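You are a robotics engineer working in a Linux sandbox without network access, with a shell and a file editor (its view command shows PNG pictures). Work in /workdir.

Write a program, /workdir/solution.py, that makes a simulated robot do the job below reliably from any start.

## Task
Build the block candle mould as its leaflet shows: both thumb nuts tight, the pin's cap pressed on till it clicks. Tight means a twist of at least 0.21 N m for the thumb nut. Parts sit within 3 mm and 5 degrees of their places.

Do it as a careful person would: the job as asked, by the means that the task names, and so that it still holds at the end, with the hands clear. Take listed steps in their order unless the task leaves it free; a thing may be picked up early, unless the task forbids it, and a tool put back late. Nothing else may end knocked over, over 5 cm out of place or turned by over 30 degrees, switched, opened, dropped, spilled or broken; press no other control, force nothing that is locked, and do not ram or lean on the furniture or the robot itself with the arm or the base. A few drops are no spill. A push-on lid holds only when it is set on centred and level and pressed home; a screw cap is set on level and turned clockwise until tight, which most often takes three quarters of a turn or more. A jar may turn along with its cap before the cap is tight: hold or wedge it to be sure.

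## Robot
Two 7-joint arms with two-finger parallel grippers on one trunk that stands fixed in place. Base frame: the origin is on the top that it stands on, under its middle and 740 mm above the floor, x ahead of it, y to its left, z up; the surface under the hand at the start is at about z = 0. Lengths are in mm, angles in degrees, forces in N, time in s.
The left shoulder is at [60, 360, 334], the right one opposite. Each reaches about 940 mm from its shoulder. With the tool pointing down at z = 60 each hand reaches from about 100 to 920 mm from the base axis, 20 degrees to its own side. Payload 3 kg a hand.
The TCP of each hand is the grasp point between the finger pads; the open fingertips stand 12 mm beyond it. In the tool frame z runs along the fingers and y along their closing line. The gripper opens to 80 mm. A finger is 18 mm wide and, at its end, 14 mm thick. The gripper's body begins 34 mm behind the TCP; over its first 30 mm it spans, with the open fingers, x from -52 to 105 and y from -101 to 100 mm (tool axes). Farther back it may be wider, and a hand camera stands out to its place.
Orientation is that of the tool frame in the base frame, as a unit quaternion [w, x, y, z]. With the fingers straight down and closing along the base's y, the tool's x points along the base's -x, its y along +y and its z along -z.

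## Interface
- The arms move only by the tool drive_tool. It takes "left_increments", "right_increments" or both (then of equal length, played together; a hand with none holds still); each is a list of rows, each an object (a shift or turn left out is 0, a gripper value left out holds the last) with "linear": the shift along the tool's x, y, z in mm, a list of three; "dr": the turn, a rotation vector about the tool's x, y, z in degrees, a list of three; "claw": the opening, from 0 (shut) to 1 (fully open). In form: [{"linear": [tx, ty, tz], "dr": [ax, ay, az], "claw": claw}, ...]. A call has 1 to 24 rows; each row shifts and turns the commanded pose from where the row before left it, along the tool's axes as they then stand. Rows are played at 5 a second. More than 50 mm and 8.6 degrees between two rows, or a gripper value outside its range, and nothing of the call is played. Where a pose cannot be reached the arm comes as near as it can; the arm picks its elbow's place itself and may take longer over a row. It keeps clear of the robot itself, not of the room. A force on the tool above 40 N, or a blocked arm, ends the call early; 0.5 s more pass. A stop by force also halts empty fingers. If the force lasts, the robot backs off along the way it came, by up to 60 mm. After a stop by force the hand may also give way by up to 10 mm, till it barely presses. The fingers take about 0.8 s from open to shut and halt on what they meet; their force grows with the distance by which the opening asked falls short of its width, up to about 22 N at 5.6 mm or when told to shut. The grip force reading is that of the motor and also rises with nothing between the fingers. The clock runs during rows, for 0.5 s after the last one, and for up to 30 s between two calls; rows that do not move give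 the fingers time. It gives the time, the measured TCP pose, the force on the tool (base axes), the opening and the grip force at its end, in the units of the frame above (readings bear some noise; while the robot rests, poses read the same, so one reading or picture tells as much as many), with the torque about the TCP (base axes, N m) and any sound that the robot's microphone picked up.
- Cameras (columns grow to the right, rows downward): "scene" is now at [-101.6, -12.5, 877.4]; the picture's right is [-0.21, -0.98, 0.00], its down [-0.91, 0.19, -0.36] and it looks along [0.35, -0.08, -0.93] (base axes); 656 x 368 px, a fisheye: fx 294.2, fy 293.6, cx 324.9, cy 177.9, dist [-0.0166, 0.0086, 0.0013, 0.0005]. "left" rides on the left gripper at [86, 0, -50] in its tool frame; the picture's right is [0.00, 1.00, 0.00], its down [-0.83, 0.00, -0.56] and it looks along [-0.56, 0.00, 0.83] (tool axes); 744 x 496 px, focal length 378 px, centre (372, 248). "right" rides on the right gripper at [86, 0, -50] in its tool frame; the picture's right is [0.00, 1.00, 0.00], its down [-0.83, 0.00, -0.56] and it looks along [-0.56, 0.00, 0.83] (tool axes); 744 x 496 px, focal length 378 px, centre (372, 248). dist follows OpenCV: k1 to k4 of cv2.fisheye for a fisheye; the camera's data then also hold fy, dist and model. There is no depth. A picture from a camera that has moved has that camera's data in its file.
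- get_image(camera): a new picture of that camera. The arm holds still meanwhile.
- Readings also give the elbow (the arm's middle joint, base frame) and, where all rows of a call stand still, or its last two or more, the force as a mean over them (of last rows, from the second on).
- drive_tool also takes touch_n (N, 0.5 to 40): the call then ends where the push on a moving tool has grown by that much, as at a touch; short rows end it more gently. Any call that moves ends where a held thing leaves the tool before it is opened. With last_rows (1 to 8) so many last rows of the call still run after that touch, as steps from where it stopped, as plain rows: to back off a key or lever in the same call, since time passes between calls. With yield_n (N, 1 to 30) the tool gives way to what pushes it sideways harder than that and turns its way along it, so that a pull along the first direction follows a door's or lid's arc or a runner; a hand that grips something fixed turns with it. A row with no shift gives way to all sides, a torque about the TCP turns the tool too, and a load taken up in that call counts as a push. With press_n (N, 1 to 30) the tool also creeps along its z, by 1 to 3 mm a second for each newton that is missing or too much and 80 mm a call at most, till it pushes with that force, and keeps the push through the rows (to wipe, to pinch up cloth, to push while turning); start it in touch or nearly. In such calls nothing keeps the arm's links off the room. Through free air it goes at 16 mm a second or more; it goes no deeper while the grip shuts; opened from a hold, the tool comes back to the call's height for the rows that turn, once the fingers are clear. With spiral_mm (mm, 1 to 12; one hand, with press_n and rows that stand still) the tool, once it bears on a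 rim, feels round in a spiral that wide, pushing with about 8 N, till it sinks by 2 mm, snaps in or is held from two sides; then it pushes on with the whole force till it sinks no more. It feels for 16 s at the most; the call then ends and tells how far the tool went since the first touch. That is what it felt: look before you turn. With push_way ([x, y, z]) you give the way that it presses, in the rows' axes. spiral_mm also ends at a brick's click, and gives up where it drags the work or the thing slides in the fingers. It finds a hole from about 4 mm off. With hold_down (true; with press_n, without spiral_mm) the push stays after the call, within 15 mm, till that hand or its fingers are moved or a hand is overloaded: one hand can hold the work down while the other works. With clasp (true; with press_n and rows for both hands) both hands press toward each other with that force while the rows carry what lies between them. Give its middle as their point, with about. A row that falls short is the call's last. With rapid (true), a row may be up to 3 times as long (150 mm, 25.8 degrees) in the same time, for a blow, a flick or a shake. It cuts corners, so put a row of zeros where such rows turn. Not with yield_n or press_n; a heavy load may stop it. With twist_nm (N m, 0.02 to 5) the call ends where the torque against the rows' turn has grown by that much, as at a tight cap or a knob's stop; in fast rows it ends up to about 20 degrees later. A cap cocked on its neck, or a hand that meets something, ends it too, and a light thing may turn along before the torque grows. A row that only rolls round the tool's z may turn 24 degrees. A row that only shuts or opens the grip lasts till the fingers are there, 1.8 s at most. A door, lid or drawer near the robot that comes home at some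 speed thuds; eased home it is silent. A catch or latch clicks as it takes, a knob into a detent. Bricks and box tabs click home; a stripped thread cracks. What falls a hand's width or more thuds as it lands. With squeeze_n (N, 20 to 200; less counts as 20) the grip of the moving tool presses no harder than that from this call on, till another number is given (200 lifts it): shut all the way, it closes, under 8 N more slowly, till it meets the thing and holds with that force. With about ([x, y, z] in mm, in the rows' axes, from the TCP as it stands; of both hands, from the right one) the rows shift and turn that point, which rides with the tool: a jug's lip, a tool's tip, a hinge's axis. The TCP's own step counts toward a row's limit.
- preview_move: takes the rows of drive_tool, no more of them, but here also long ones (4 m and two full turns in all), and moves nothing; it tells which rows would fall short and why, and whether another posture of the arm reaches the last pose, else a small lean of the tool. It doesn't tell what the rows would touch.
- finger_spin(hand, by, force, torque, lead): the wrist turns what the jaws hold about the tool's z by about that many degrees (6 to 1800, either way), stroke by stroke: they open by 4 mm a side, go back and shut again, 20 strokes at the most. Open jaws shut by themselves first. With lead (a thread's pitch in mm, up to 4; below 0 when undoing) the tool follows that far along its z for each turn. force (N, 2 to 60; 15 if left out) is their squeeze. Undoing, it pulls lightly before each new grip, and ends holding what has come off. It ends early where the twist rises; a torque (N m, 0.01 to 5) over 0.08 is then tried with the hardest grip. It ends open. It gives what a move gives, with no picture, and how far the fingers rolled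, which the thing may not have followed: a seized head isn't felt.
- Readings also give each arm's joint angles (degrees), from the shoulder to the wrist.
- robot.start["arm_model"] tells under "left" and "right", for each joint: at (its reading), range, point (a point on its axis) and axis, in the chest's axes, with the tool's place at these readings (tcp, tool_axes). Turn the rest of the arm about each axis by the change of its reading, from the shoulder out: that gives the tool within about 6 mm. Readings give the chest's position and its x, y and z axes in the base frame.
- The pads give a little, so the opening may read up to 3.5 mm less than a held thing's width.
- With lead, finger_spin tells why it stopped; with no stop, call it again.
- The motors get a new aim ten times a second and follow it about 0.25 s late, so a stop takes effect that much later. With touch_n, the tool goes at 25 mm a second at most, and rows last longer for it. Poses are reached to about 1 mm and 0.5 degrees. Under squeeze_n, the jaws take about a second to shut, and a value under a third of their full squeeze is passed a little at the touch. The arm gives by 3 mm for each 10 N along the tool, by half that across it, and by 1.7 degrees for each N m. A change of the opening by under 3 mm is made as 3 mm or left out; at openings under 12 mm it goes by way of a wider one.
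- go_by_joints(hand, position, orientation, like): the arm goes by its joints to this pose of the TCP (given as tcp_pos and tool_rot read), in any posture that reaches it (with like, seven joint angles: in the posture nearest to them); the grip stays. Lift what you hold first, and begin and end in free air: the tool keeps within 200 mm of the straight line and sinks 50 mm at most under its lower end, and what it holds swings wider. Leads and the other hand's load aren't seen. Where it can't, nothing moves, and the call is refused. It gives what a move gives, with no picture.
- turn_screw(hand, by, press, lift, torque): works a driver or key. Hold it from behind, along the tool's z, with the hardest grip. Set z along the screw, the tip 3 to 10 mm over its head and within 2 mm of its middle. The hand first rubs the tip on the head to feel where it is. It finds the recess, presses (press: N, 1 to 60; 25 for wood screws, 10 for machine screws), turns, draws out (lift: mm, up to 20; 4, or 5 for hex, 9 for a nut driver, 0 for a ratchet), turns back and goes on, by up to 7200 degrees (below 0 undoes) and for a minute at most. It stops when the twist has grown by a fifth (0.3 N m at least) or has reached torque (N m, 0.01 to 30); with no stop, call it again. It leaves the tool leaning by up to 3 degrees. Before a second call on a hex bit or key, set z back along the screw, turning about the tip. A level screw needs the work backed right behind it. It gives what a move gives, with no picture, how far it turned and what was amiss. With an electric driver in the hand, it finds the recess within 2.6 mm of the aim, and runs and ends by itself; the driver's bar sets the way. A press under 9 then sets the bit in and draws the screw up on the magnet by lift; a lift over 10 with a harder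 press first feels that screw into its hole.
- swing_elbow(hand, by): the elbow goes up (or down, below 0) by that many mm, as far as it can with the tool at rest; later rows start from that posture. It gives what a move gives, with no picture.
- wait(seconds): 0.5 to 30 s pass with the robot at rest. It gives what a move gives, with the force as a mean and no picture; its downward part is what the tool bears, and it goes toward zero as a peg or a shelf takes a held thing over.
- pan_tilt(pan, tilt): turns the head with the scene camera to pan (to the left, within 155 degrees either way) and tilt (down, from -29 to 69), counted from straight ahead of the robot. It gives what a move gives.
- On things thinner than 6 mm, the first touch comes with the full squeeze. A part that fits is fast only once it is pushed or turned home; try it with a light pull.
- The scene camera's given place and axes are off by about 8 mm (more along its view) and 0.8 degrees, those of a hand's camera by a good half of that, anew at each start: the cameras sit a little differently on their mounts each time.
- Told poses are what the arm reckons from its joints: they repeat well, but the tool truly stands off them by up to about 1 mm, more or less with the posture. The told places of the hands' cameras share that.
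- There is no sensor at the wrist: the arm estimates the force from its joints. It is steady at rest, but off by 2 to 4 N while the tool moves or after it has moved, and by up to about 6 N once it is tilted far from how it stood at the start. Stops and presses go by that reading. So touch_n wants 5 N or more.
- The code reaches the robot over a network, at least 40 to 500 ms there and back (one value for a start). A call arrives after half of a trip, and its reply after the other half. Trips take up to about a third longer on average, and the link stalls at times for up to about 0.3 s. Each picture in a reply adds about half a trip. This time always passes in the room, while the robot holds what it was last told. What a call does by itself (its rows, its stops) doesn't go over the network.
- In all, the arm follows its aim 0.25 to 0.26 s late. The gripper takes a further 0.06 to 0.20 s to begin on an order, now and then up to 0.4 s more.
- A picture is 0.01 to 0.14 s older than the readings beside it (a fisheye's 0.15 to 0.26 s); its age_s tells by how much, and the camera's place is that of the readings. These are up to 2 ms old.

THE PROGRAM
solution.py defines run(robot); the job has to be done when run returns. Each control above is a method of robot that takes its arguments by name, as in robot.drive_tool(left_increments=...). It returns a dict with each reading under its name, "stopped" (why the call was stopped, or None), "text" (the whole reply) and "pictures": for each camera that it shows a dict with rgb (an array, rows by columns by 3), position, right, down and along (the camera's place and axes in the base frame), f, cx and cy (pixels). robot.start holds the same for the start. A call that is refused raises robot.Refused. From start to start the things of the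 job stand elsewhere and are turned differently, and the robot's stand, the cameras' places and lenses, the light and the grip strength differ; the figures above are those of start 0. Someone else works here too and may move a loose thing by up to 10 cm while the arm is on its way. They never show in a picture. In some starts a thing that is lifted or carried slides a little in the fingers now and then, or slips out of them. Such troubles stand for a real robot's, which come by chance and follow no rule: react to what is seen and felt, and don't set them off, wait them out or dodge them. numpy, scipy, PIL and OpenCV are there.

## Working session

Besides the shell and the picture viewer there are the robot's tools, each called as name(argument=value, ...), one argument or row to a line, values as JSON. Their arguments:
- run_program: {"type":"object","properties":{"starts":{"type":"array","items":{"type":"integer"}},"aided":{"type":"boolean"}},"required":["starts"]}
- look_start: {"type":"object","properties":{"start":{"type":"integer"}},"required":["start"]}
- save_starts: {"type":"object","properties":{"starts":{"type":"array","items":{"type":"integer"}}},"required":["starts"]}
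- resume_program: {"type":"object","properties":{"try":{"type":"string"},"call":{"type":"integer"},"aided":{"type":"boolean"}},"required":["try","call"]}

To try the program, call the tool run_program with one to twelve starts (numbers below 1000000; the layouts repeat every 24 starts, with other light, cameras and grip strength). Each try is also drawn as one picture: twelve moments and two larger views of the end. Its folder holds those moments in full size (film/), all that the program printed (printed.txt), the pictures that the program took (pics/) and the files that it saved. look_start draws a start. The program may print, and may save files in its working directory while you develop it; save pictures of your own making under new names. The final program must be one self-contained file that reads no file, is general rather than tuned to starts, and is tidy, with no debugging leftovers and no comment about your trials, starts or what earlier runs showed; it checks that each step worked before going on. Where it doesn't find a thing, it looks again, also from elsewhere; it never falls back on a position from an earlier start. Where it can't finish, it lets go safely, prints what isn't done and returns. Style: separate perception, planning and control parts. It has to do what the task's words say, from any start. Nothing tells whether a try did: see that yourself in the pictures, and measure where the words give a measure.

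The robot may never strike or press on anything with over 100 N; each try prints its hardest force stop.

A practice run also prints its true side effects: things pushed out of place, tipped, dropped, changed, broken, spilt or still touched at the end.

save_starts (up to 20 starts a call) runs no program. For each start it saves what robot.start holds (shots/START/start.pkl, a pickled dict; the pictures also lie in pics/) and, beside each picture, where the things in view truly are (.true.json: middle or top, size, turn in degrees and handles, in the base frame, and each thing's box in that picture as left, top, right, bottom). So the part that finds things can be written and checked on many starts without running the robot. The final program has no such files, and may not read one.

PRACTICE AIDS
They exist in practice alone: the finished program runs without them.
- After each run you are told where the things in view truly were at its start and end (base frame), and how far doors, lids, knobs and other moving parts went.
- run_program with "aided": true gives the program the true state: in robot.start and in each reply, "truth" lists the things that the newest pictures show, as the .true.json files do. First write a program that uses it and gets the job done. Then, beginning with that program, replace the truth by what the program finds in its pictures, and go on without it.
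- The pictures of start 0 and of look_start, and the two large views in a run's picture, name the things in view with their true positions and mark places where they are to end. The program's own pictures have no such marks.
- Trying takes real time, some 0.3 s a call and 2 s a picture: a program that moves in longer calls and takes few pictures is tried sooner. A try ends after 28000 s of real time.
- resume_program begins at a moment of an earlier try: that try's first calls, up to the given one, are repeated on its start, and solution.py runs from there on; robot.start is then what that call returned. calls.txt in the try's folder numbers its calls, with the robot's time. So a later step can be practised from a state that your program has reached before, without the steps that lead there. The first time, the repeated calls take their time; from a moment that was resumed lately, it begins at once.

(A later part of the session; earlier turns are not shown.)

View /workdir/tmp/a.png

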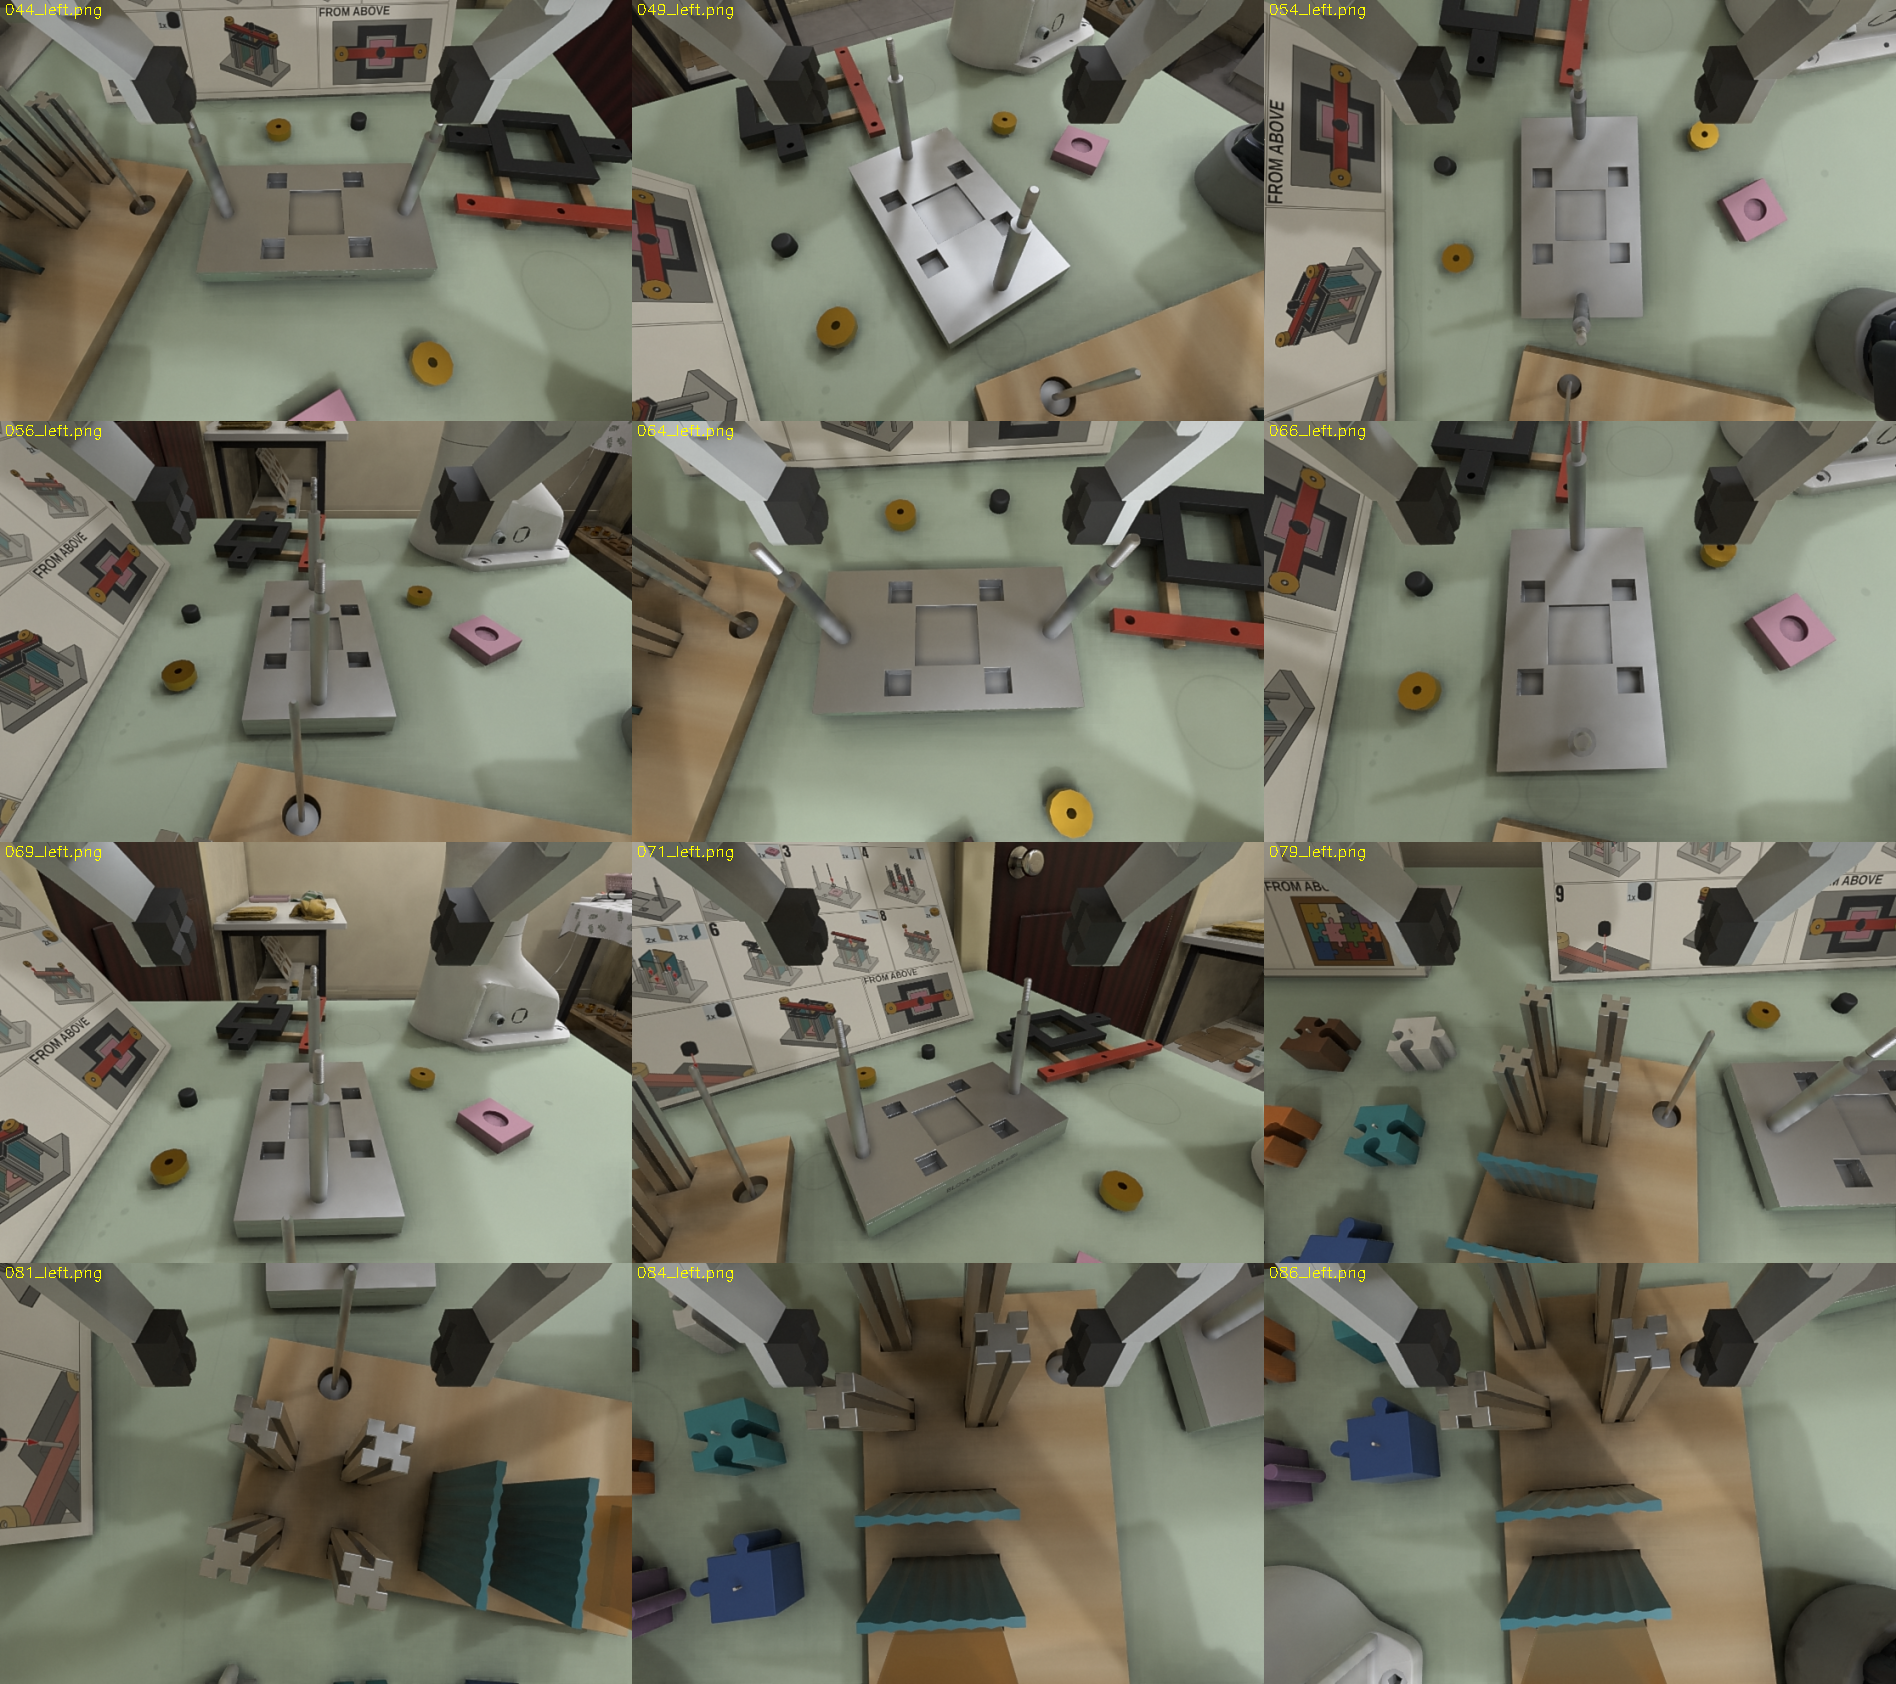

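```bash
cd /workdir; cat > dev/ba.py <<'EOF'
import pickle,glob,sys,numpy as np,cv2
from scipy.spatial.transform import Rotation as Rot
from scipy.optimize import least_squares
from scipy.sparse import lil_matrix
def load(run,idx):
    V=[]
    for f in sorted(glob.glob(f'runs/{run}/snap_*.pkl')):
        n=int(f.split('snap_')[1].split('_')[0])
        if n not in idx: continue
        r=pickle.load(open(f,'rb')); h=list(r['pictures'])[0]; p=r['pictures'][h]
        R=np.array([p['right'],p['down'],p['along']]).T; U,_,W=np.linalg.svd(R)
        V.append(dict(img=p['rgb'],R=U@W,t=np.array(p['position']),f=p['f'],r=r,h=h))
    return V
if __name__=='__main__':
    V=load(sys.argv[1],eval(sys.argv[2]))
    for v in V[:6]:
        q=v['r'][v['h']+'_tool_rot'];Rt=Rot.from_quat([q[1],q[2],q[3],q[0]]).as_matrix()
        print(np.round(Rt.T@(v['t']-v['r'][v['h']+'_tcp_pos']),2), np.round(Rot.from_matrix(Rt.T@v['R']).as_rotvec(degrees=True),2),v['f'])
    sift=cv2.SIFT_create(contrastThreshold=0.015)
    mask=np.full((496,744),255,np.uint8); mask[355:,:215]=0; mask[355:,500:]=0
    for v in V:
        k,d=sift.detectAndCompute(cv2.cvtColor(v['img'],cv2.COLOR_RGB2GRAY),mask); v['k']=np.array([a.pt for a in k])-0.25+0.5; v['d']=d
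    obs=[]
    def ray(v,uv): 
        d=np.c_[(uv-[372,248])/v['f'],np.ones(len(uv))]@v['R'].T; return d/np.linalg.norm(d,axis=1)[:,None]
    for i in range(len(V)):
        for j in range(i):
            m=[a for a,b in cv2.BFMatcher().knnMatch(V[i]['d'],V[j]['d'],2) if a.distance<0.7*b.distance]
            if len(m)<8: continue
            a=V[i]['k'][[x.queryIdx for x in m]]; b=V[j]['k'][[x.trainIdx for x in m]]
            n=np.cross(ray(V[i],a),ray(V[j],b)); e=np.abs(n@(V[i]['t']-V[j]['t']))/np.linalg.norm(n,axis=1)
            ok=e<12
            obs.append((i,j,a[ok],b[ok]))
    print(sum(len(o[2]) for o in obs))
    def res(x,per):
        out=[]
        C=[]
        for i,v in enumerate(V):
            d=x[10+6*i:16+6*i] if per else np.zeros(6)
            R=v['R']@Rot.from_rotvec(x[3:6]+d[3:],degrees=True).as_matrix(); C.append((R,v['t']+v['R']@x[:3]+d[:3]))
        def ry(i,uv):
            p=(uv-[372+x[8],248+x[9]])/(V[i]['f']+x[6]); p=p*(1+x[7]*0.01*(p**2).sum(1))[:,None]
            d=np.c_[p,np.ones(len(uv))]@C[i][0].T; return d/np.linalg.norm(d,axis=1)[:,None]
        for i,j,a,b in obs:
            t=C[i][1]-C[j][1]; t/=np.linalg.norm(t); u=ry(i,a); w=ry(j,b)
            out.append(378*(np.cross(u,w)@t)/np.sqrt((np.cross(u,t)**2).sum(1)+(np.cross(w,t)**2).sum(1)))
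        out=np.concatenate(out); out=np.sign(out)*np.sqrt(np.log1p((out/0.4)**2))
        if per: out=np.r_[out,(x[10:].reshape(-1,6)/[.5,.5,.5,.1,.1,.1]).ravel()]
        return out
    x=least_squares(res,np.zeros(10),args=(False,)).x; print(np.round(x,2),np.median(np.abs(res(x,False))))
    s=least_squares(res,np.r_[x,np.zeros(6*len(V))],args=(True,),max_nfev=30); x=s.x; print(np.round(x[:10],2),np.median(np.abs(res(x,True))))
    print(np.round(np.sqrt(np.diag(np.linalg.inv(s.jac.T@s.jac)))[:10],2))
    print(np.round(x[10:].reshape(-1,6),2))
EOF
python3 dev/ba.py 006_start8 'range(1,17)'; python3 dev/ba.py 004_start0 'range(1,18)'
```

```text
Traceback (most recent call last):
  File "/workdir/dev/ba.py", line 17, in <module>
    q=v['r'][v['h']+'_tool_rot'];Rt=Rot.from_quat([q[1],q[2],q[3],q[0]]).as_matrix()
      ~~~~~~^^^^^^^^^^^^^^^^^^^^
KeyError: 'left_tool_rot'
Traceback (most recent call last):
  File "/workdir/dev/ba.py", line 17, in <module>
    q=v['r'][v['h']+'_tool_rot'];Rt=Rot.from_quat([q[1],q[2],q[3],q[0]]).as_matrix()
      ~~~~~~^^^^^^^^^^^^^^^^^^^^
KeyError: 'right_tool_rot'
```

```bash
cd /workdir; python3 -c "
import pickle
r=pickle.load(open('runs/006_start8/snap_01_base.pkl','rb')); print({k:(v if k!='pictures' else 0) for k,v in r.items()})"; sed -i 's/for v in V\[:6\]:/for v in V[:0]:/' dev/ba.py; python3 dev/ba.py 006_start8 'range(1,17)'; python3 dev/ba.py 004_start0 'range(1,18)'
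```

```text
{'stopped': None, 'text': 'taken', 'taken': '', 'truth': [{'name': 'mould base', 'centre': [279.0, -117.0, 69.0], 'size': [190.0, 112.0, 138.0], 'yaw': -89.0, 'tilt': 0, 'foot_top_z': [0.0, 138.0]}, {'name': 'mould pad', 'centre': [111.0, -125.0, 7.0], 'size': [46.0, 46.0, 14.0], 'yaw': 29.0, 'tilt': 0, 'foot_top_z': [0.0, 14.0]}, {'name': 'wick pin', 'centre': [288.0, 40.0, 64.0], 'size': [20.0, 20.0, 118.0], 'yaw': 79.0, 'tilt': 0, 'foot_top_z': [5.0, 123.0]}, {'name': 'corner post', 'centre': [331.0, 136.0, 55.0], 'size': [18.0, 18.0, 100.0], 'yaw': -101.0, 'tilt': 0, 'foot_top_z': [5.0, 105.0]}, {'name': 'corner post', 'centre': [322.0, 87.0, 55.0], 'size': [18.0, 18.0, 100.0], 'yaw': -101.0, 'tilt': 0, 'foot_top_z': [5.0, 105.0]}, {'name': 'corner post', 'centre': [282.0, 145.0, 55.0], 'size': [18.0, 18.0, 100.0], 'yaw': -101.0, 'tilt': 0, 'foot_top_z': [5.0, 105.0]}, {'name': 'corner post', 'centre': [273.0, 96.0, 55.0], 'size': [18.0, 18.0, 100.0], 'yaw': -101.0, 'tilt': 0, 'foot_top_z': [5.0, 105.0]}, {'name': 'fluted mould wall', 'centre': [228.0, 130.0, 48.0], 'size': [61.0, 4.0, 86.0], 'yaw': -101.0, 'tilt': 0, 'foot_top_z': [5.0, 91.0]}, {'name': 'fluted mould wall', 'centre': [191.0, 137.0, 48.0], 'size': [61.0, 4.0, 86.0], 'yaw': -101.0, 'tilt': 0, 'foot_top_z': [5.0, 91.0]}, {'name': 'smooth mould wall', 'centre': [153.0, 144.0, 48.0], 'size': [61.0, 4.0, 86.0], 'yaw': -101.0, 'tilt': 0, 'foot_top_z': [5.0, 91.0]}, {'name': 'smooth mould wall', 'centre': [116.0, 151.0, 48.0], 'size': [61.0, 4.0, 86.0], 'yaw': -101.0, 'tilt': 0, 'foot_top_z': [5.0, 91.0]}, {'name': 'top frame', 'centre': [369.0, -346.0, 17.0], 'size': [180.0, 94.0, 10.0], 'yaw': -97.0, 'tilt': 0, 'foot_top_z': [12.0, 22.0]}, {'name': 'centring bar', 'centre': [281.0, -335.0, 16.0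], 'size': [180.0, 18.0, 8.0], 'yaw': -97.0, 'tilt': 0, 'foot_top_z': [12.0, 20.0]}, {'name': 'thumb nut', 'centre': [397.0, -75.0, 7.0], 'size': [28.0, 28.0, 14.0], 'yaw': -115.0, 'tilt': 0, 'foot_top_z': [0.0, 14.0]}, {'name': 'thumb nut', 'centre': [158.0, -198.0, 7.0], 'size': [28.0, 28.0, 14.0], 'yaw': 145.0, 'tilt': 0, 'foot_top_z': [0.0, 14.0]}, {'name': 'pin cap', 'centre': [415.0, -166.0, 8.0], 'size': [18.0, 18.0, 15.0], 'yaw': -178.0, 'tilt': 0, 'foot_top_z': [0.0, 15.0]}], 'pictures': 0}
2139
[-1.01  2.71 -6.58 -0.24  0.06  0.08  0.67  0.04 -0.28 -0.03] 0.6086660402400801
[-1.28  3.6  -6.63 -0.22  0.06  0.12  0.46 -0.08 -0.68  0.82] 0.5021949736362554
[0.24 0.32 0.7  0.06 0.05 0.07 0.63 0.14 0.27 0.45]
[[-0.09  0.18 -0.29 -0.04 -0.    0.04]
 [ 0.11 -0.1   0.06  0.04 -0.01 -0.06]
 [ 0.19  0.04  0.12  0.   -0.02 -0.09]
 [-0.06 -0.03  0.21  0.02 -0.   -0.01]
 [ 0.18 -0.05  0.14  0.04 -0.06 -0.06]
 [-0.19  0.08 -0.43 -0.04  0.01 -0.02]
 [-0.21  0.24  0.43 -0.   -0.02  0.04]
 [ 0.33  0.35  0.05  0.02  0.03  0.07]
 [-0.22 -0.12  0.11  0.    0.06  0.07]
 [-0.09  0.11 -0.27  0.05  0.04  0.01]
 [-0.1  -0.09  0.11  0.04  0.01 -0.07]
 [-0.52 -0.34  0.18 -0.02  0.    0.01]
 [ 0.16  0.11 -0.04 -0.03 -0.04  0.  ]
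 [-0.15 -0.25  0.17 -0.01  0.02  0.01]
 [ 0.03 -0.26 -0.25 -0.05 -0.06 -0.  ]
 [ 0.63  0.1  -0.3  -0.01  0.05  0.06]]
3807
[ 5.08  2.31  3.71 -0.19  0.04  0.3  -0.99 -0.09  1.38 -1.34] 0.5967147641914876
[ 5.31  4.87  3.18 -0.36 -0.06  0.34 -0.06  0.01  1.69  3.01] 0.35605507142521226
[0.57 0.7  0.7  0.09 0.07 0.05 0.72 0.07 0.63 0.95]
[[ 0.29  0.41  0.53 -0.08 -0.   -0.14]
 [-0.33 -0.26 -0.3  -0.08 -0.01  0.05]
 [ 0.01 -0.01  0.18  0.07  0.04  0.03]
 [ 0.2  -0.2  -0.2  -0.06  0.    0.05]
 [-0.09 -0.08 -0.05  0.04  0.    0.04]
 [ 0.23  0.46 -0.01 -0.04 -0.06  0.05]
 [ 0.19  0.02  0.13  0.12  0.04  0.08]
 [-0.09  0.17  0.22 -0.06  0.05 -0.02]
 [ 0.08  0.08  0.11 -0.01 -0.03 -0.05]
 [-0.53 -0.05  0.16  0.04 -0.01  0.03]
 [-0.28 -0.1  -0.25  0.04 -0.02 -0.  ]
 [ 0.04  0.21 -0.04 -0.01  0.04 -0.02]
 [ 0.18 -0.15  0.16  0.03  0.   -0.  ]
 [ 0.12 -0.13 -0.27  0.08 -0.07 -0.05]
 [-0.04 -0.07  0.18  0.03 -0.01 -0.01]
 [-0.1  -0.24 -0.09 -0.04 -0.02 -0.02]
 [ 0.14 -0.06 -0.46 -0.09  0.07 -0.01]]
```

```bash
cd /workdir; cat > dev/meas.py <<'EOF'
import sys,pickle,glob,numpy as np,cv2
sys.path.insert(0,'dev')
from scipy.spatial.transform import Rotation as Rot
from scipy.optimize import least_squares
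from ba import load
def rect(w,h,cx=0,cy=0): return np.array([[-w,-h],[w,-h],[w,h],[-w,h]])/2+[cx,cy]
def ngon(r,n,cx=0,cy=0,ph=0): a=np.arange(n)*2*np.pi/n+ph; return np.c_[cx+r*np.cos(a),cy+r*np.sin(a)]
class W:
    def __init__(s): s.p=[];s.t=[];s.n1=[];s.n2=[];s.rods=[];s.boxes=[];s.tag=[]
    def seg(s,a,b,n1,n2,n,tag):
        a=np.array(a,float);b=np.array(b,float)
        for u in (np.arange(n)+1)/(n+1) if n>1 else [0.5]:
            s.p.append(a+(b-a)*u);s.t.append((b-a)/np.linalg.norm(b-a));s.n1.append(n1);s.n2.append(n2);s.tag.append(tag)
    def rim(s,poly,z,n,tag):
        for a,b in zip(poly,np.roll(poly,-1,0)): s.seg([*a,z],[*b,z],[0,0,1],[0,0,1],n,tag)
    def foot(s,poly,z,n,tag):
        for a,b in zip(poly,np.roll(poly,-1,0)):
            d=(b-a)/np.linalg.norm(b-a); N=[d[1],-d[0],0]; s.seg([*a,z],[*b,z],N,N,n,tag)
    def verts(s,poly,z0,z1,n,tag):
        for a,b,c in zip(np.roll(poly,1,0),poly,np.roll(poly,-1,0)):
            d=(b-a)/np.linalg.norm(b-a);e=(c-b)/np.linalg.norm(c-b)
            if d[0]*e[1]-d[1]*e[0]>0: s.seg([*b,z0],[*b,z1],[d[1],-d[0],0],[e[1],-e[0],0],n,tag)
    def rod(s,x,y,r,z0,z1,n,tag): s.rods.append((x,y,r,z0,z1,n,tag))
    def arrays(s,eye):
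        p=list(s.p);t=list(s.t);n1=list(s.n1);n2=list(s.n2);tag=list(s.tag)
        for x,y,r,z0,z1,n,tg in s.rods:
            d=eye[:2]-[x,y];D=np.linalg.norm(d);a=np.arctan2(d[1],d[0]);b=np.arccos(min(1,r/D))
            for sg in(-1,1):
                for u in (np.arange(n)+1)/(n+1):
                    p.append([x+r*np.cos(a+sg*b),y+r*np.sin(a+sg*b),z0+(z1-z0)*u]);t.append([0,0,1]);N=[*(d/D),0];n1.append(N);n2.append(N);tag.append(tg)
        return [np.array(a,float) for a in(p,t,n1,n2)]+[np.array(tag)]
def blocked(P,eye,boxes):
    out=np.zeros(len(P),bool);d=eye-P;L=np.linalg.norm(d,axis=1);d=d/L[:,None];d[np.abs(d)<1e-9]=1e-9
    for lo,hi in boxes:
        a=(np.array(lo)+.3-P)/d;b=(np.array(hi)-.3-P)/d
        t0=np.minimum(a,b).max(1);t1=np.maximum(a,b).min(1); out|=(t0<t1)&(t1>0.5)
    return out
def proj(v,R,t,P):
    c=(P-t)@R; return c[:,:2]/c[:,2:]*v['f']+[371.5,247.5]
def fit(V,model,d0,pose0,cam0,fixcam=False,reaches=(5,3,2,1.5,1.5),fixed=(),show=None,gamma=1.0):
    keys=[k for k in d0 if k not in fixed]; x=np.r_[cam0,pose0,[d0[k] for k in keys],np.zeros(6*len(V))]; nk=10+len(keys)
    def geo(x,i):
        v=V[i];e=x[nk+6*i:nk+6*i+6]
        R=v['R']@Rot.from_rotvec(x[3:6]+e[3:],degrees=True).as_matrix();t=v['t']+v['R']@x[:3]+e[:3]
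        Ro=Rot.from_euler('z',x[9],degrees=True).as_matrix()
        return Ro.T@R,Ro.T@(t-x[6:9])
    cache={}
    def wire(x):
        k=tuple(x[10:nk])
        if k not in cache: cache.clear(); cache[k]=(model({**d0,**dict(zip(keys,x[10:nk]))}),{})
        return cache[k]
    def arr(x,i,eye):
        w,c=wire(x)
        if i not in c: c[i]=w.arrays(eye)
        return c[i]
    for reach in reaches:
        O=[]; cache.clear()
        for i,v in enumerate(V):
            R,t=geo(x,i);w=wire(x)[0];P,T,n1,n2,tag=arr(x,i,t);e=t-P;e/=np.linalg.norm(e,axis=1)[:,None]
            ok=(np.maximum((e*n1).sum(1),(e*n2).sum(1))>0.15)&~blocked(P,t,w.boxes)
            u=proj(v,R,t,P);tt=proj(v,R,t,P+T*.1)-u;ok&=np.linalg.norm(tt,axis=1)>0.03;tt/=np.linalg.norm(tt,axis=1)[:,None];n=tt[:,::-1]*[1,-1]
            ok&=(u[:,0]>8)&(u[:,0]<736)&(u[:,1]>8)&(u[:,1]<488)&~((u[:,1]>345)&(np.abs(u[:,0]-372)>125))
            s=np.arange(-reach-1,reach+1.01,.5);im=(v['img'].astype(np.float32)/255)**gamma*255
            g=u[:,None,None]+s[None,:,None,None]*n[:,None,None]+np.array([-1,0,1])[None,None,:,None]*tt[:,None,None]
            pr=cv2.remap(im,g[...,0].reshape(len(u),-1).astype(np.float32),g[...,1].reshape(len(u),-1).astype(np.float32),cv2.INTER_CUBIC).reshape(len(u),len(s),3,3).mean(2)
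            G=np.linalg.norm(pr[:,2:]-pr[:,:-2],axis=2);s=s[1:-1]
            pk=(G[:,1:-1]>=G[:,2:])&(G[:,1:-1]>=G[:,:-2]);sc=G[:,1:-1]*pk*np.exp(-.5*(s[1:-1]/reach)**2);k=sc.argmax(1)+1;j=np.arange(len(u))
            off=s[k]+.25*(G[j,k-1]-G[j,k+1])/np.minimum(G[j,k-1]-2*G[j,k]+G[j,k+1],-1e-6);ok&=sc.max(1)>7
            O.append((ok,(u+off[:,None]*n)[ok],n[ok],t,tag[ok],u))
        def res(x,raw=False):
            out=[]
            for i,(ok,q,n,eye,tag,_) in enumerate(O):
                R,t=geo(x,i);out.append(((proj(V[i],R,t,arr(x,i,eye)[0][ok])-q)*n).sum(1))
            r=np.concatenate(out)
            if raw: return r
            c=max(.3,reach/4);r=np.sign(r)*np.sqrt(np.log1p((r/c)**2))*c/.5
            return np.r_[r,(x[nk:].reshape(-1,6)/[.3,.3,.3,.06,.06,.06]).ravel(),(x[:6]-cam0)/([.1]*3+[.03]*3 if fixcam else [5]*3+[.5]*3),(x[8]-pose0[2])/.5,(x[10:nk]-[d0[k] for k in keys])/5]
        x=least_squares(res,x,max_nfev=6,diff_step=None).x
    r=res(x,True);tags=np.concatenate([o[4] for o in O])
    print('cam',np.round(x[:6],2),'pose',np.round(x[6:10],2),'mad',np.median(np.abs(r)).round(3))
    print({k:round(float(a),2) for k,a in zip(keys,x[10:nk])})
    print({str(t):(int((tags==t).sum()),float(np.median(np.abs(r[tags==t])).round(2))) for t in set(tags)})
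    print('view sd',x[nk:].reshape(-1,6).std(0).round(2))
    if show:
        ims=[]
        for i in show:
            u=O[i][5];c=np.median(u[O[i][0]],0).astype(int);h=int(max(40,np.abs(u[O[i][0]]-c).max()+8));S=320/h
            M=np.array([[S,0,-(c[0]-h)*S],[0,S,-(c[1]-h)*S]]);im=cv2.warpAffine(V[i]['img'][:,:,::-1],M,(640,640),flags=cv2.INTER_CUBIC);im=cv2.convertScaleAbs(im,alpha=1.3)
            for p in u[O[i][0]]@M[:,:2].T+M[:,2]: cv2.circle(im,(int(p[0]*16),int(p[1]*16)),12,(0,0,255),-1,cv2.LINE_AA,4)
            ims.append(im[::-1,::-1])
        cv2.imwrite('tmp/fit.png',np.hstack(ims))
    return x
def base(d):
    w=W();w.rim(rect(d['L'],d['W']),d['top'],24,'outer');w.foot(rect(d['L'],d['W']),0,16,'foot')
    w.rim(rect(d['rec'],d['rec']),d['top'],12,'rec')
    for a in(-1,1):
        for b in(-1,1): w.rim(rect(d['sock'],d['sock'],a*d['sx'],b*d['sx']),d['top'],5,'sock')
        w.rod(a*d['stud'],0,d['r1'],22,95,14,'thick');w.rod(a*d['stud'],0,d['r2'],110,133,6,'thin')
        w.rim(ngon(d['r1'],12,a*d['stud']),d['sh'],1,'shoulder')
        w.rim(ngon(d['r3'],8,a*d['stud']),d['tip'],1,'tip')
        w.boxes+=[([a*78-4.5,-4.5,16],[a*78+4.5,4.5,100]),([a*78-2.3,-2.3,100],[a*78+2.3,2.3,135])]
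    return w
if __name__=='__main__':
    V=load('006_start8',range(1,13))
    d=dict(L=190,W=112,top=16,rec=48,sock=20,sx=35,stud=78,r1=6,r2=3,sh=102,r3=2.5,tip=138)
    fit(V,base,d,[279,-117,0,-89],np.array([-1.3,3.2,-6.6,-.3,.06,.1]),fixed=('L','W'),show=[2,8,11])
EOF
time python3 dev/meas.py
```

```text
cam [-1.27  2.59 -6.21 -0.22  0.14 -0.01] pose [ 278.2  -117.79    1.17  -88.6 ] mad 0.138
{'top': 18.94, 'rec': 47.83, 'sock': 18.84, 'sx': 36.02, 'stud': 78.08, 'r1': 5.98, 'r2': 2.94, 'sh': 100.38, 'r3': 2.15, 'tip': 136.26}
{'thick': (593, 0.12), 'rec': (554, 0.18), 'outer': (1041, 0.14), 'tip': (125, 0.16), 'foot': (92, 0.1), 'sock': (945, 0.11), 'thin': (224, 0.16), 'shoulder': (107, 0.76)}
view sd [0.09 0.16 0.16 0.02 0.02 0.02]
real	0m6.664s
user	0m9.679s
sys	0m0.124s
```

View /workdir/tmp/fit.png

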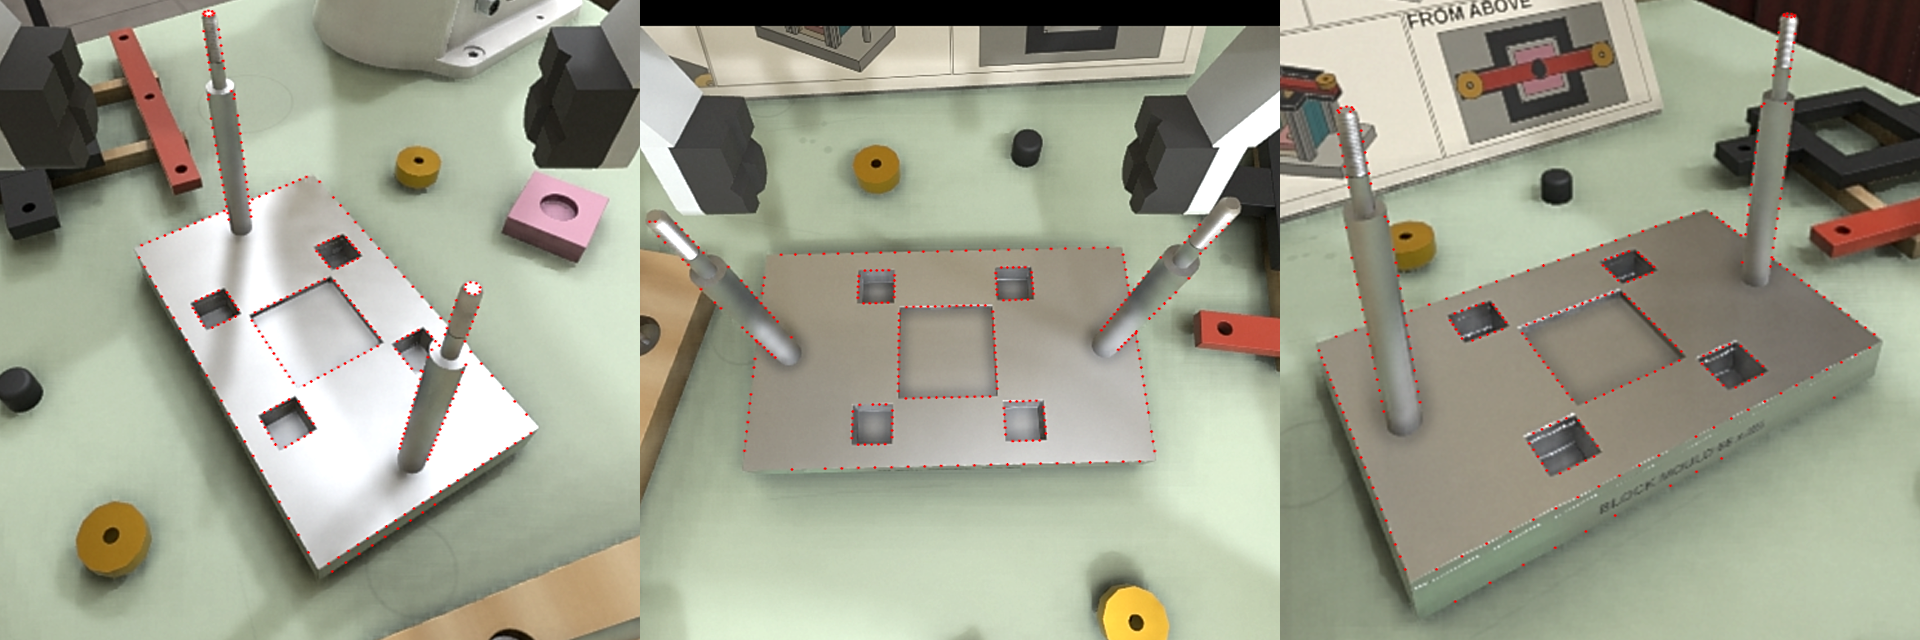

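```bash
cd /workdir; cat > dev/meas2.py <<'EOF'
from meas import *
cam=np.array([-1.27,2.59,-6.21,-.22,.14,-.01])
def pad(d):
    w=W();w.rim(rect(d['L'],d['L']),d['top'],14,'outer');w.foot(rect(d['L'],d['L']),0,10,'foot');w.verts(rect(d['L'],d['L']),0,14,4,'v');w.rim(ngon(d['r'],24),d['top'],1,'hole');return w
def nut(d):
    w=W();P=ngon(d['r'],12,ph=np.radians(d['ph']));w.rim(P,d['top'],3,'outer');w.foot(P,0,3,'foot');w.rim(ngon(d['h'],12),d['top'],1,'hole');return w
def cap(d):
    w=W();w.rim(ngon(d['r2'],24),d['top'],1,'top');w.foot(ngon(d['r'],24),0,1,'foot');w.rod(0,0,d['r'],1,13,5,'side');return w
def post_poly(a,g,dp):
    q=np.array([[a,-a],[a,-g],[a-dp,-g],[a-dp,g],[a,g]]);out=[]
    for k in range(4): out.append(q); q=q@np.array([[0,1],[-1,0]])
    return np.vstack(out)
def rack(d):
    w=W();R=rect(d['W'],d['L']);w.rim(R,d['top'],30,'outer');w.foot(R,0,20,'foot')
    for a in(-1,1):
        for b in(-1,1):
            c=np.array([d['px']+a*d['ps'],d['py']+b*d['ps']]);P=post_poly(d['a'],d['g'],d['dp'])+c
            w.rim(P,d['ptop'],2,'ptop');w.verts(rect(2*d['a'],2*d['a'],*c),20,100,12,'pv');w.boxes.append(([*(c-8.8),0],[*(c+8.8),104.5]))
            w.rim(rect(d['sock'],d['sock'],*c),d['top'],4,'sock')
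    for k in range(4):
        c=np.array([d['px'],d['wy']-k*d['ws']]);P=rect(d['ww'],d['wt'],*c);w.rim(P,d['wtop'],6,'wtop%d'%k);w.verts(P,20,90,8,'wv');w.boxes.append(([*(c-[30.3,1.8]),0],[*(c+[30.3,1.8]),90.5]))
    w.rim(ngon(d['hr'],24,d['hx'],d['hy']),d['top'],1,'hole');w.rod(d['hx'],d['hy'],d['pr'],30,118,16,'pin');w.rim(ngon(d['pr2'],8,d['hx'],d['hy']),d['pintop'],1,'pintop')
    return w
def frame(d):
    w=W();a,e,L=d['a'],d['e'],d['L']
    P=np.array([[-a,-a],[a,-a],[a,-e],[L,-e],[L,e],[a,e],[a,a],[-a,a],[-a,e],[-L,e],[-L,-e],[-a,-e]]);w.rim(P,d['top'],10,'outer');w.foot(P,d['bot'],8,'foot');w.rim(rect(d['win'],d['win']),d['top'],12,'win')
    for s in(-1,1): w.rim(ngon(d['hr'],12,s*d['hx']),d['top'],1,'hole')
    w.boxes+=[([-47,-47,12],[47,47,22]),([-90,-13,12],[90,13,22])]
    return w
def bar(d):
    w=W();P=rect(d['L'],d['W']);w.rim(P,d['top'],14,'outer');w.foot(P,d['bot'],14,'foot')
    for s in(-1,1): w.rim(ngon(d['hr'],12,s*d['hx']),d['top'],1,'hole')
    w.rim(ngon(d['cr'],12),d['top'],1,'centre')
    return w
if __name__=='__main__':
    V=load('006_start8',range(1,13))
    fit(V,base,dict(L=190,W=112,top=20,rec=48,sock=19,sx=36,stud=78,r1=6,r2=3,sh=105,r3=2.5,tip=138),[279,-117,0,-89],cam,fixed=('top',))
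    V=load('006_start8',[3,4,5,6,10,11,22,21])
    fit(V,pad,dict(L=46,top=14,r=11),[111,-125,0,29],cam,True)
    V=load('006_start8',[2,3,4,5,6,9,10,11,23,24])
    fit(V,nut,dict(r=14,top=14,h=3,ph=0),[397,-75,0,-115],cam,True,fixed=('ph',))
    fit(V,cap,dict(r=9,top=15,r2=8),[415,-166,0,0],cam,True,show=[8,9])
    a=cv2.imread('tmp/fit.png')
    V=load('006_start8',[13,14,15,16])
    fit(V,rack,dict(W=130,L=260,top=18,px=-27,py=79,ps=25,a=9,g=2.5,dp=4,ptop=105,sock=19,wy=4,ws=38,ww=61,wt=4,wtop=91,hr=11,hx=50,hy=79,pr=2.5,pr2=2,pintop=123),[219.5,104.5,0,-101],cam,True,reaches=(12,8,5,3,2,1.5,1.5),show=[0,1,3])
    b=cv2.imread('tmp/fit.png')
    V=load('006_start8',range(25,30))
    x=fit(V,frame,dict(a=47,e=13,L=90,top=22,bot=12,win=58,hr=3.7,hx=78),[369,-346,0,-97],np.zeros(6),fixed=('a','top'),reaches=(14,10,8,5,3,2,1.5,1.5),show=[0])
    a=np.hstack([a,cv2.imread('tmp/fit.png')])
    x=fit(V,bar,dict(L=180,W=18,top=20,bot=12,hr=3.7,hx=78,cr=3.3),[281,-335,0,-97],x[:6],True)
    cv2.imwrite('tmp/fit.png',np.vstack([a,b]))
EOF
time python3 dev/meas2.py
```

```text
cam [-1.31  2.89 -6.61 -0.19  0.15 -0.03] pose [ 278.18 -117.78    0.42  -88.58] mad 0.131
{'L': 189.85, 'W': 112.28, 'rec': 47.84, 'sock': 18.85, 'sx': 36.03, 'stud': 78.08, 'r1': 6.02, 'r2': 2.95, 'sh': 106.43, 'r3': 2.14, 'tip': 137.46}
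{'sock': (946, 0.12), 'shoulder': (216, 0.3), 'rec': (554, 0.17), 'tip': (126, 0.16), 'outer': (1043, 0.09), 'foot': (85, 0.6), 'thick': (593, 0.14), 'thin': (224, 0.17)}
view sd [0.09 0.15 0.17 0.02 0.01 0.01]
cam [-1.28  2.6  -6.21 -0.23  0.14 -0.01] pose [ 1.1068e+02 -1.2494e+02 -2.0000e-02  2.8660e+01] mad 0.075
{'L': 45.6, 'top': 13.5, 'r': 10.96}
{'v': (68, 0.18), 'outer': (445, 0.07), 'foot': (100, 0.05), 'hole': (192, 0.09)}
view sd [0.03 0.02 0.04 0.01 0.01 0.  ]
cam [-1.25  2.52 -6.18 -0.19  0.14 -0.01] pose [ 397.23  -75.53    2.44 -114.24] mad 0.09
{'r': 14.08, 'top': 10.05, 'h': 3.26}
{'outer': (360, 0.08), 'foot': (118, 0.09), 'hole': (120, 0.12)}
view sd [0.13 0.17 0.05 0.03 0.02 0.01]
cam [-1.26  2.62 -6.21 -0.23  0.15 -0.01] pose [ 4.1439e+02 -1.6621e+02 -2.0000e-02 -1.5800e+00] mad 0.094
{'r': 8.82, 'top': 13.62, 'r2': 8.43}
{'top': (217, 0.25), 'foot': (93, 0.06), 'side': (100, 0.05)}
view sd [0.07 0.05 0.03 0.01 0.01 0.01]
cam [-1.25  2.6  -6.21 -0.22  0.14 -0.02] pose [ 2.1912e+02  1.0413e+02  4.0000e-02 -1.0065e+02] mad 0.144
{'W': 146.6, 'L': 252.45, 'top': 17.43, 'px': -26.5, 'py': 78.51, 'ps': 25.0, 'a': 8.88, 'g': 2.49, 'dp': 3.95, 'ptop': 104.34, 'sock': 20.26, 'wy': 1.32, 'ws': 37.65, 'ww': 60.76, 'wt': 0.04, 'wtop': 89.76, 'hr': 11.34, 'hx': 50.41, 'hy': 78.51, 'pr': 1.94, 'pr2': 0.0, 'pintop': 121.38}
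{'sock': (118, 0.26), 'wtop1': (36, 0.1), 'hole': (76, 0.12), 'pintop': (30, 0.57), 'wv': (91, 0.2), 'outer': (273, 0.1), 'foot': (17, 0.11), 'ptop': (635, 0.16), 'wtop0': (36, 0.11), 'pv': (269, 0.14), 'wtop2': (18, 1.13), 'wtop3': (12, 0.34), 'pin': (118, 0.17)}
view sd [0.05 0.14 0.15 0.02 0.04 0.02]
cam [-2.15  6.5   1.11  0.08 -0.32  0.09] pose [ 3.6920e+02 -3.4592e+02  6.0000e-02 -9.7080e+01] mad 0.19
{'e': 13.22, 'L': 89.93, 'bot': 15.25, 'win': 54.54, 'hr': 7.78, 'hx': 82.69}
{'outer': (555, 0.15), 'foot': (52, 0.22), 'win': (137, 0.82), 'hole': (39, 0.11)}
view sd [0.09 0.14 0.08 0.   0.03 0.02]
cam [-2.16  6.48  1.11  0.07 -0.32  0.09] pose [ 2.8195e+02 -3.3526e+02  1.1000e-01 -9.7090e+01] mad 0.143
{'L': 179.21, 'W': 17.78, 'top': 21.42, 'bot': 21.71, 'hr': 3.82, 'hx': 77.82, 'cr': 3.31}
{'outer': (276, 0.12), 'centre': (60, 0.19), 'foot': (21, 0.26), 'hole': (120, 0.24)}
view sd [0.09 0.12 0.18 0.01 0.03 0.02]
real	0m23.368s
user	0m35.701s
sys	0m0.242s
```

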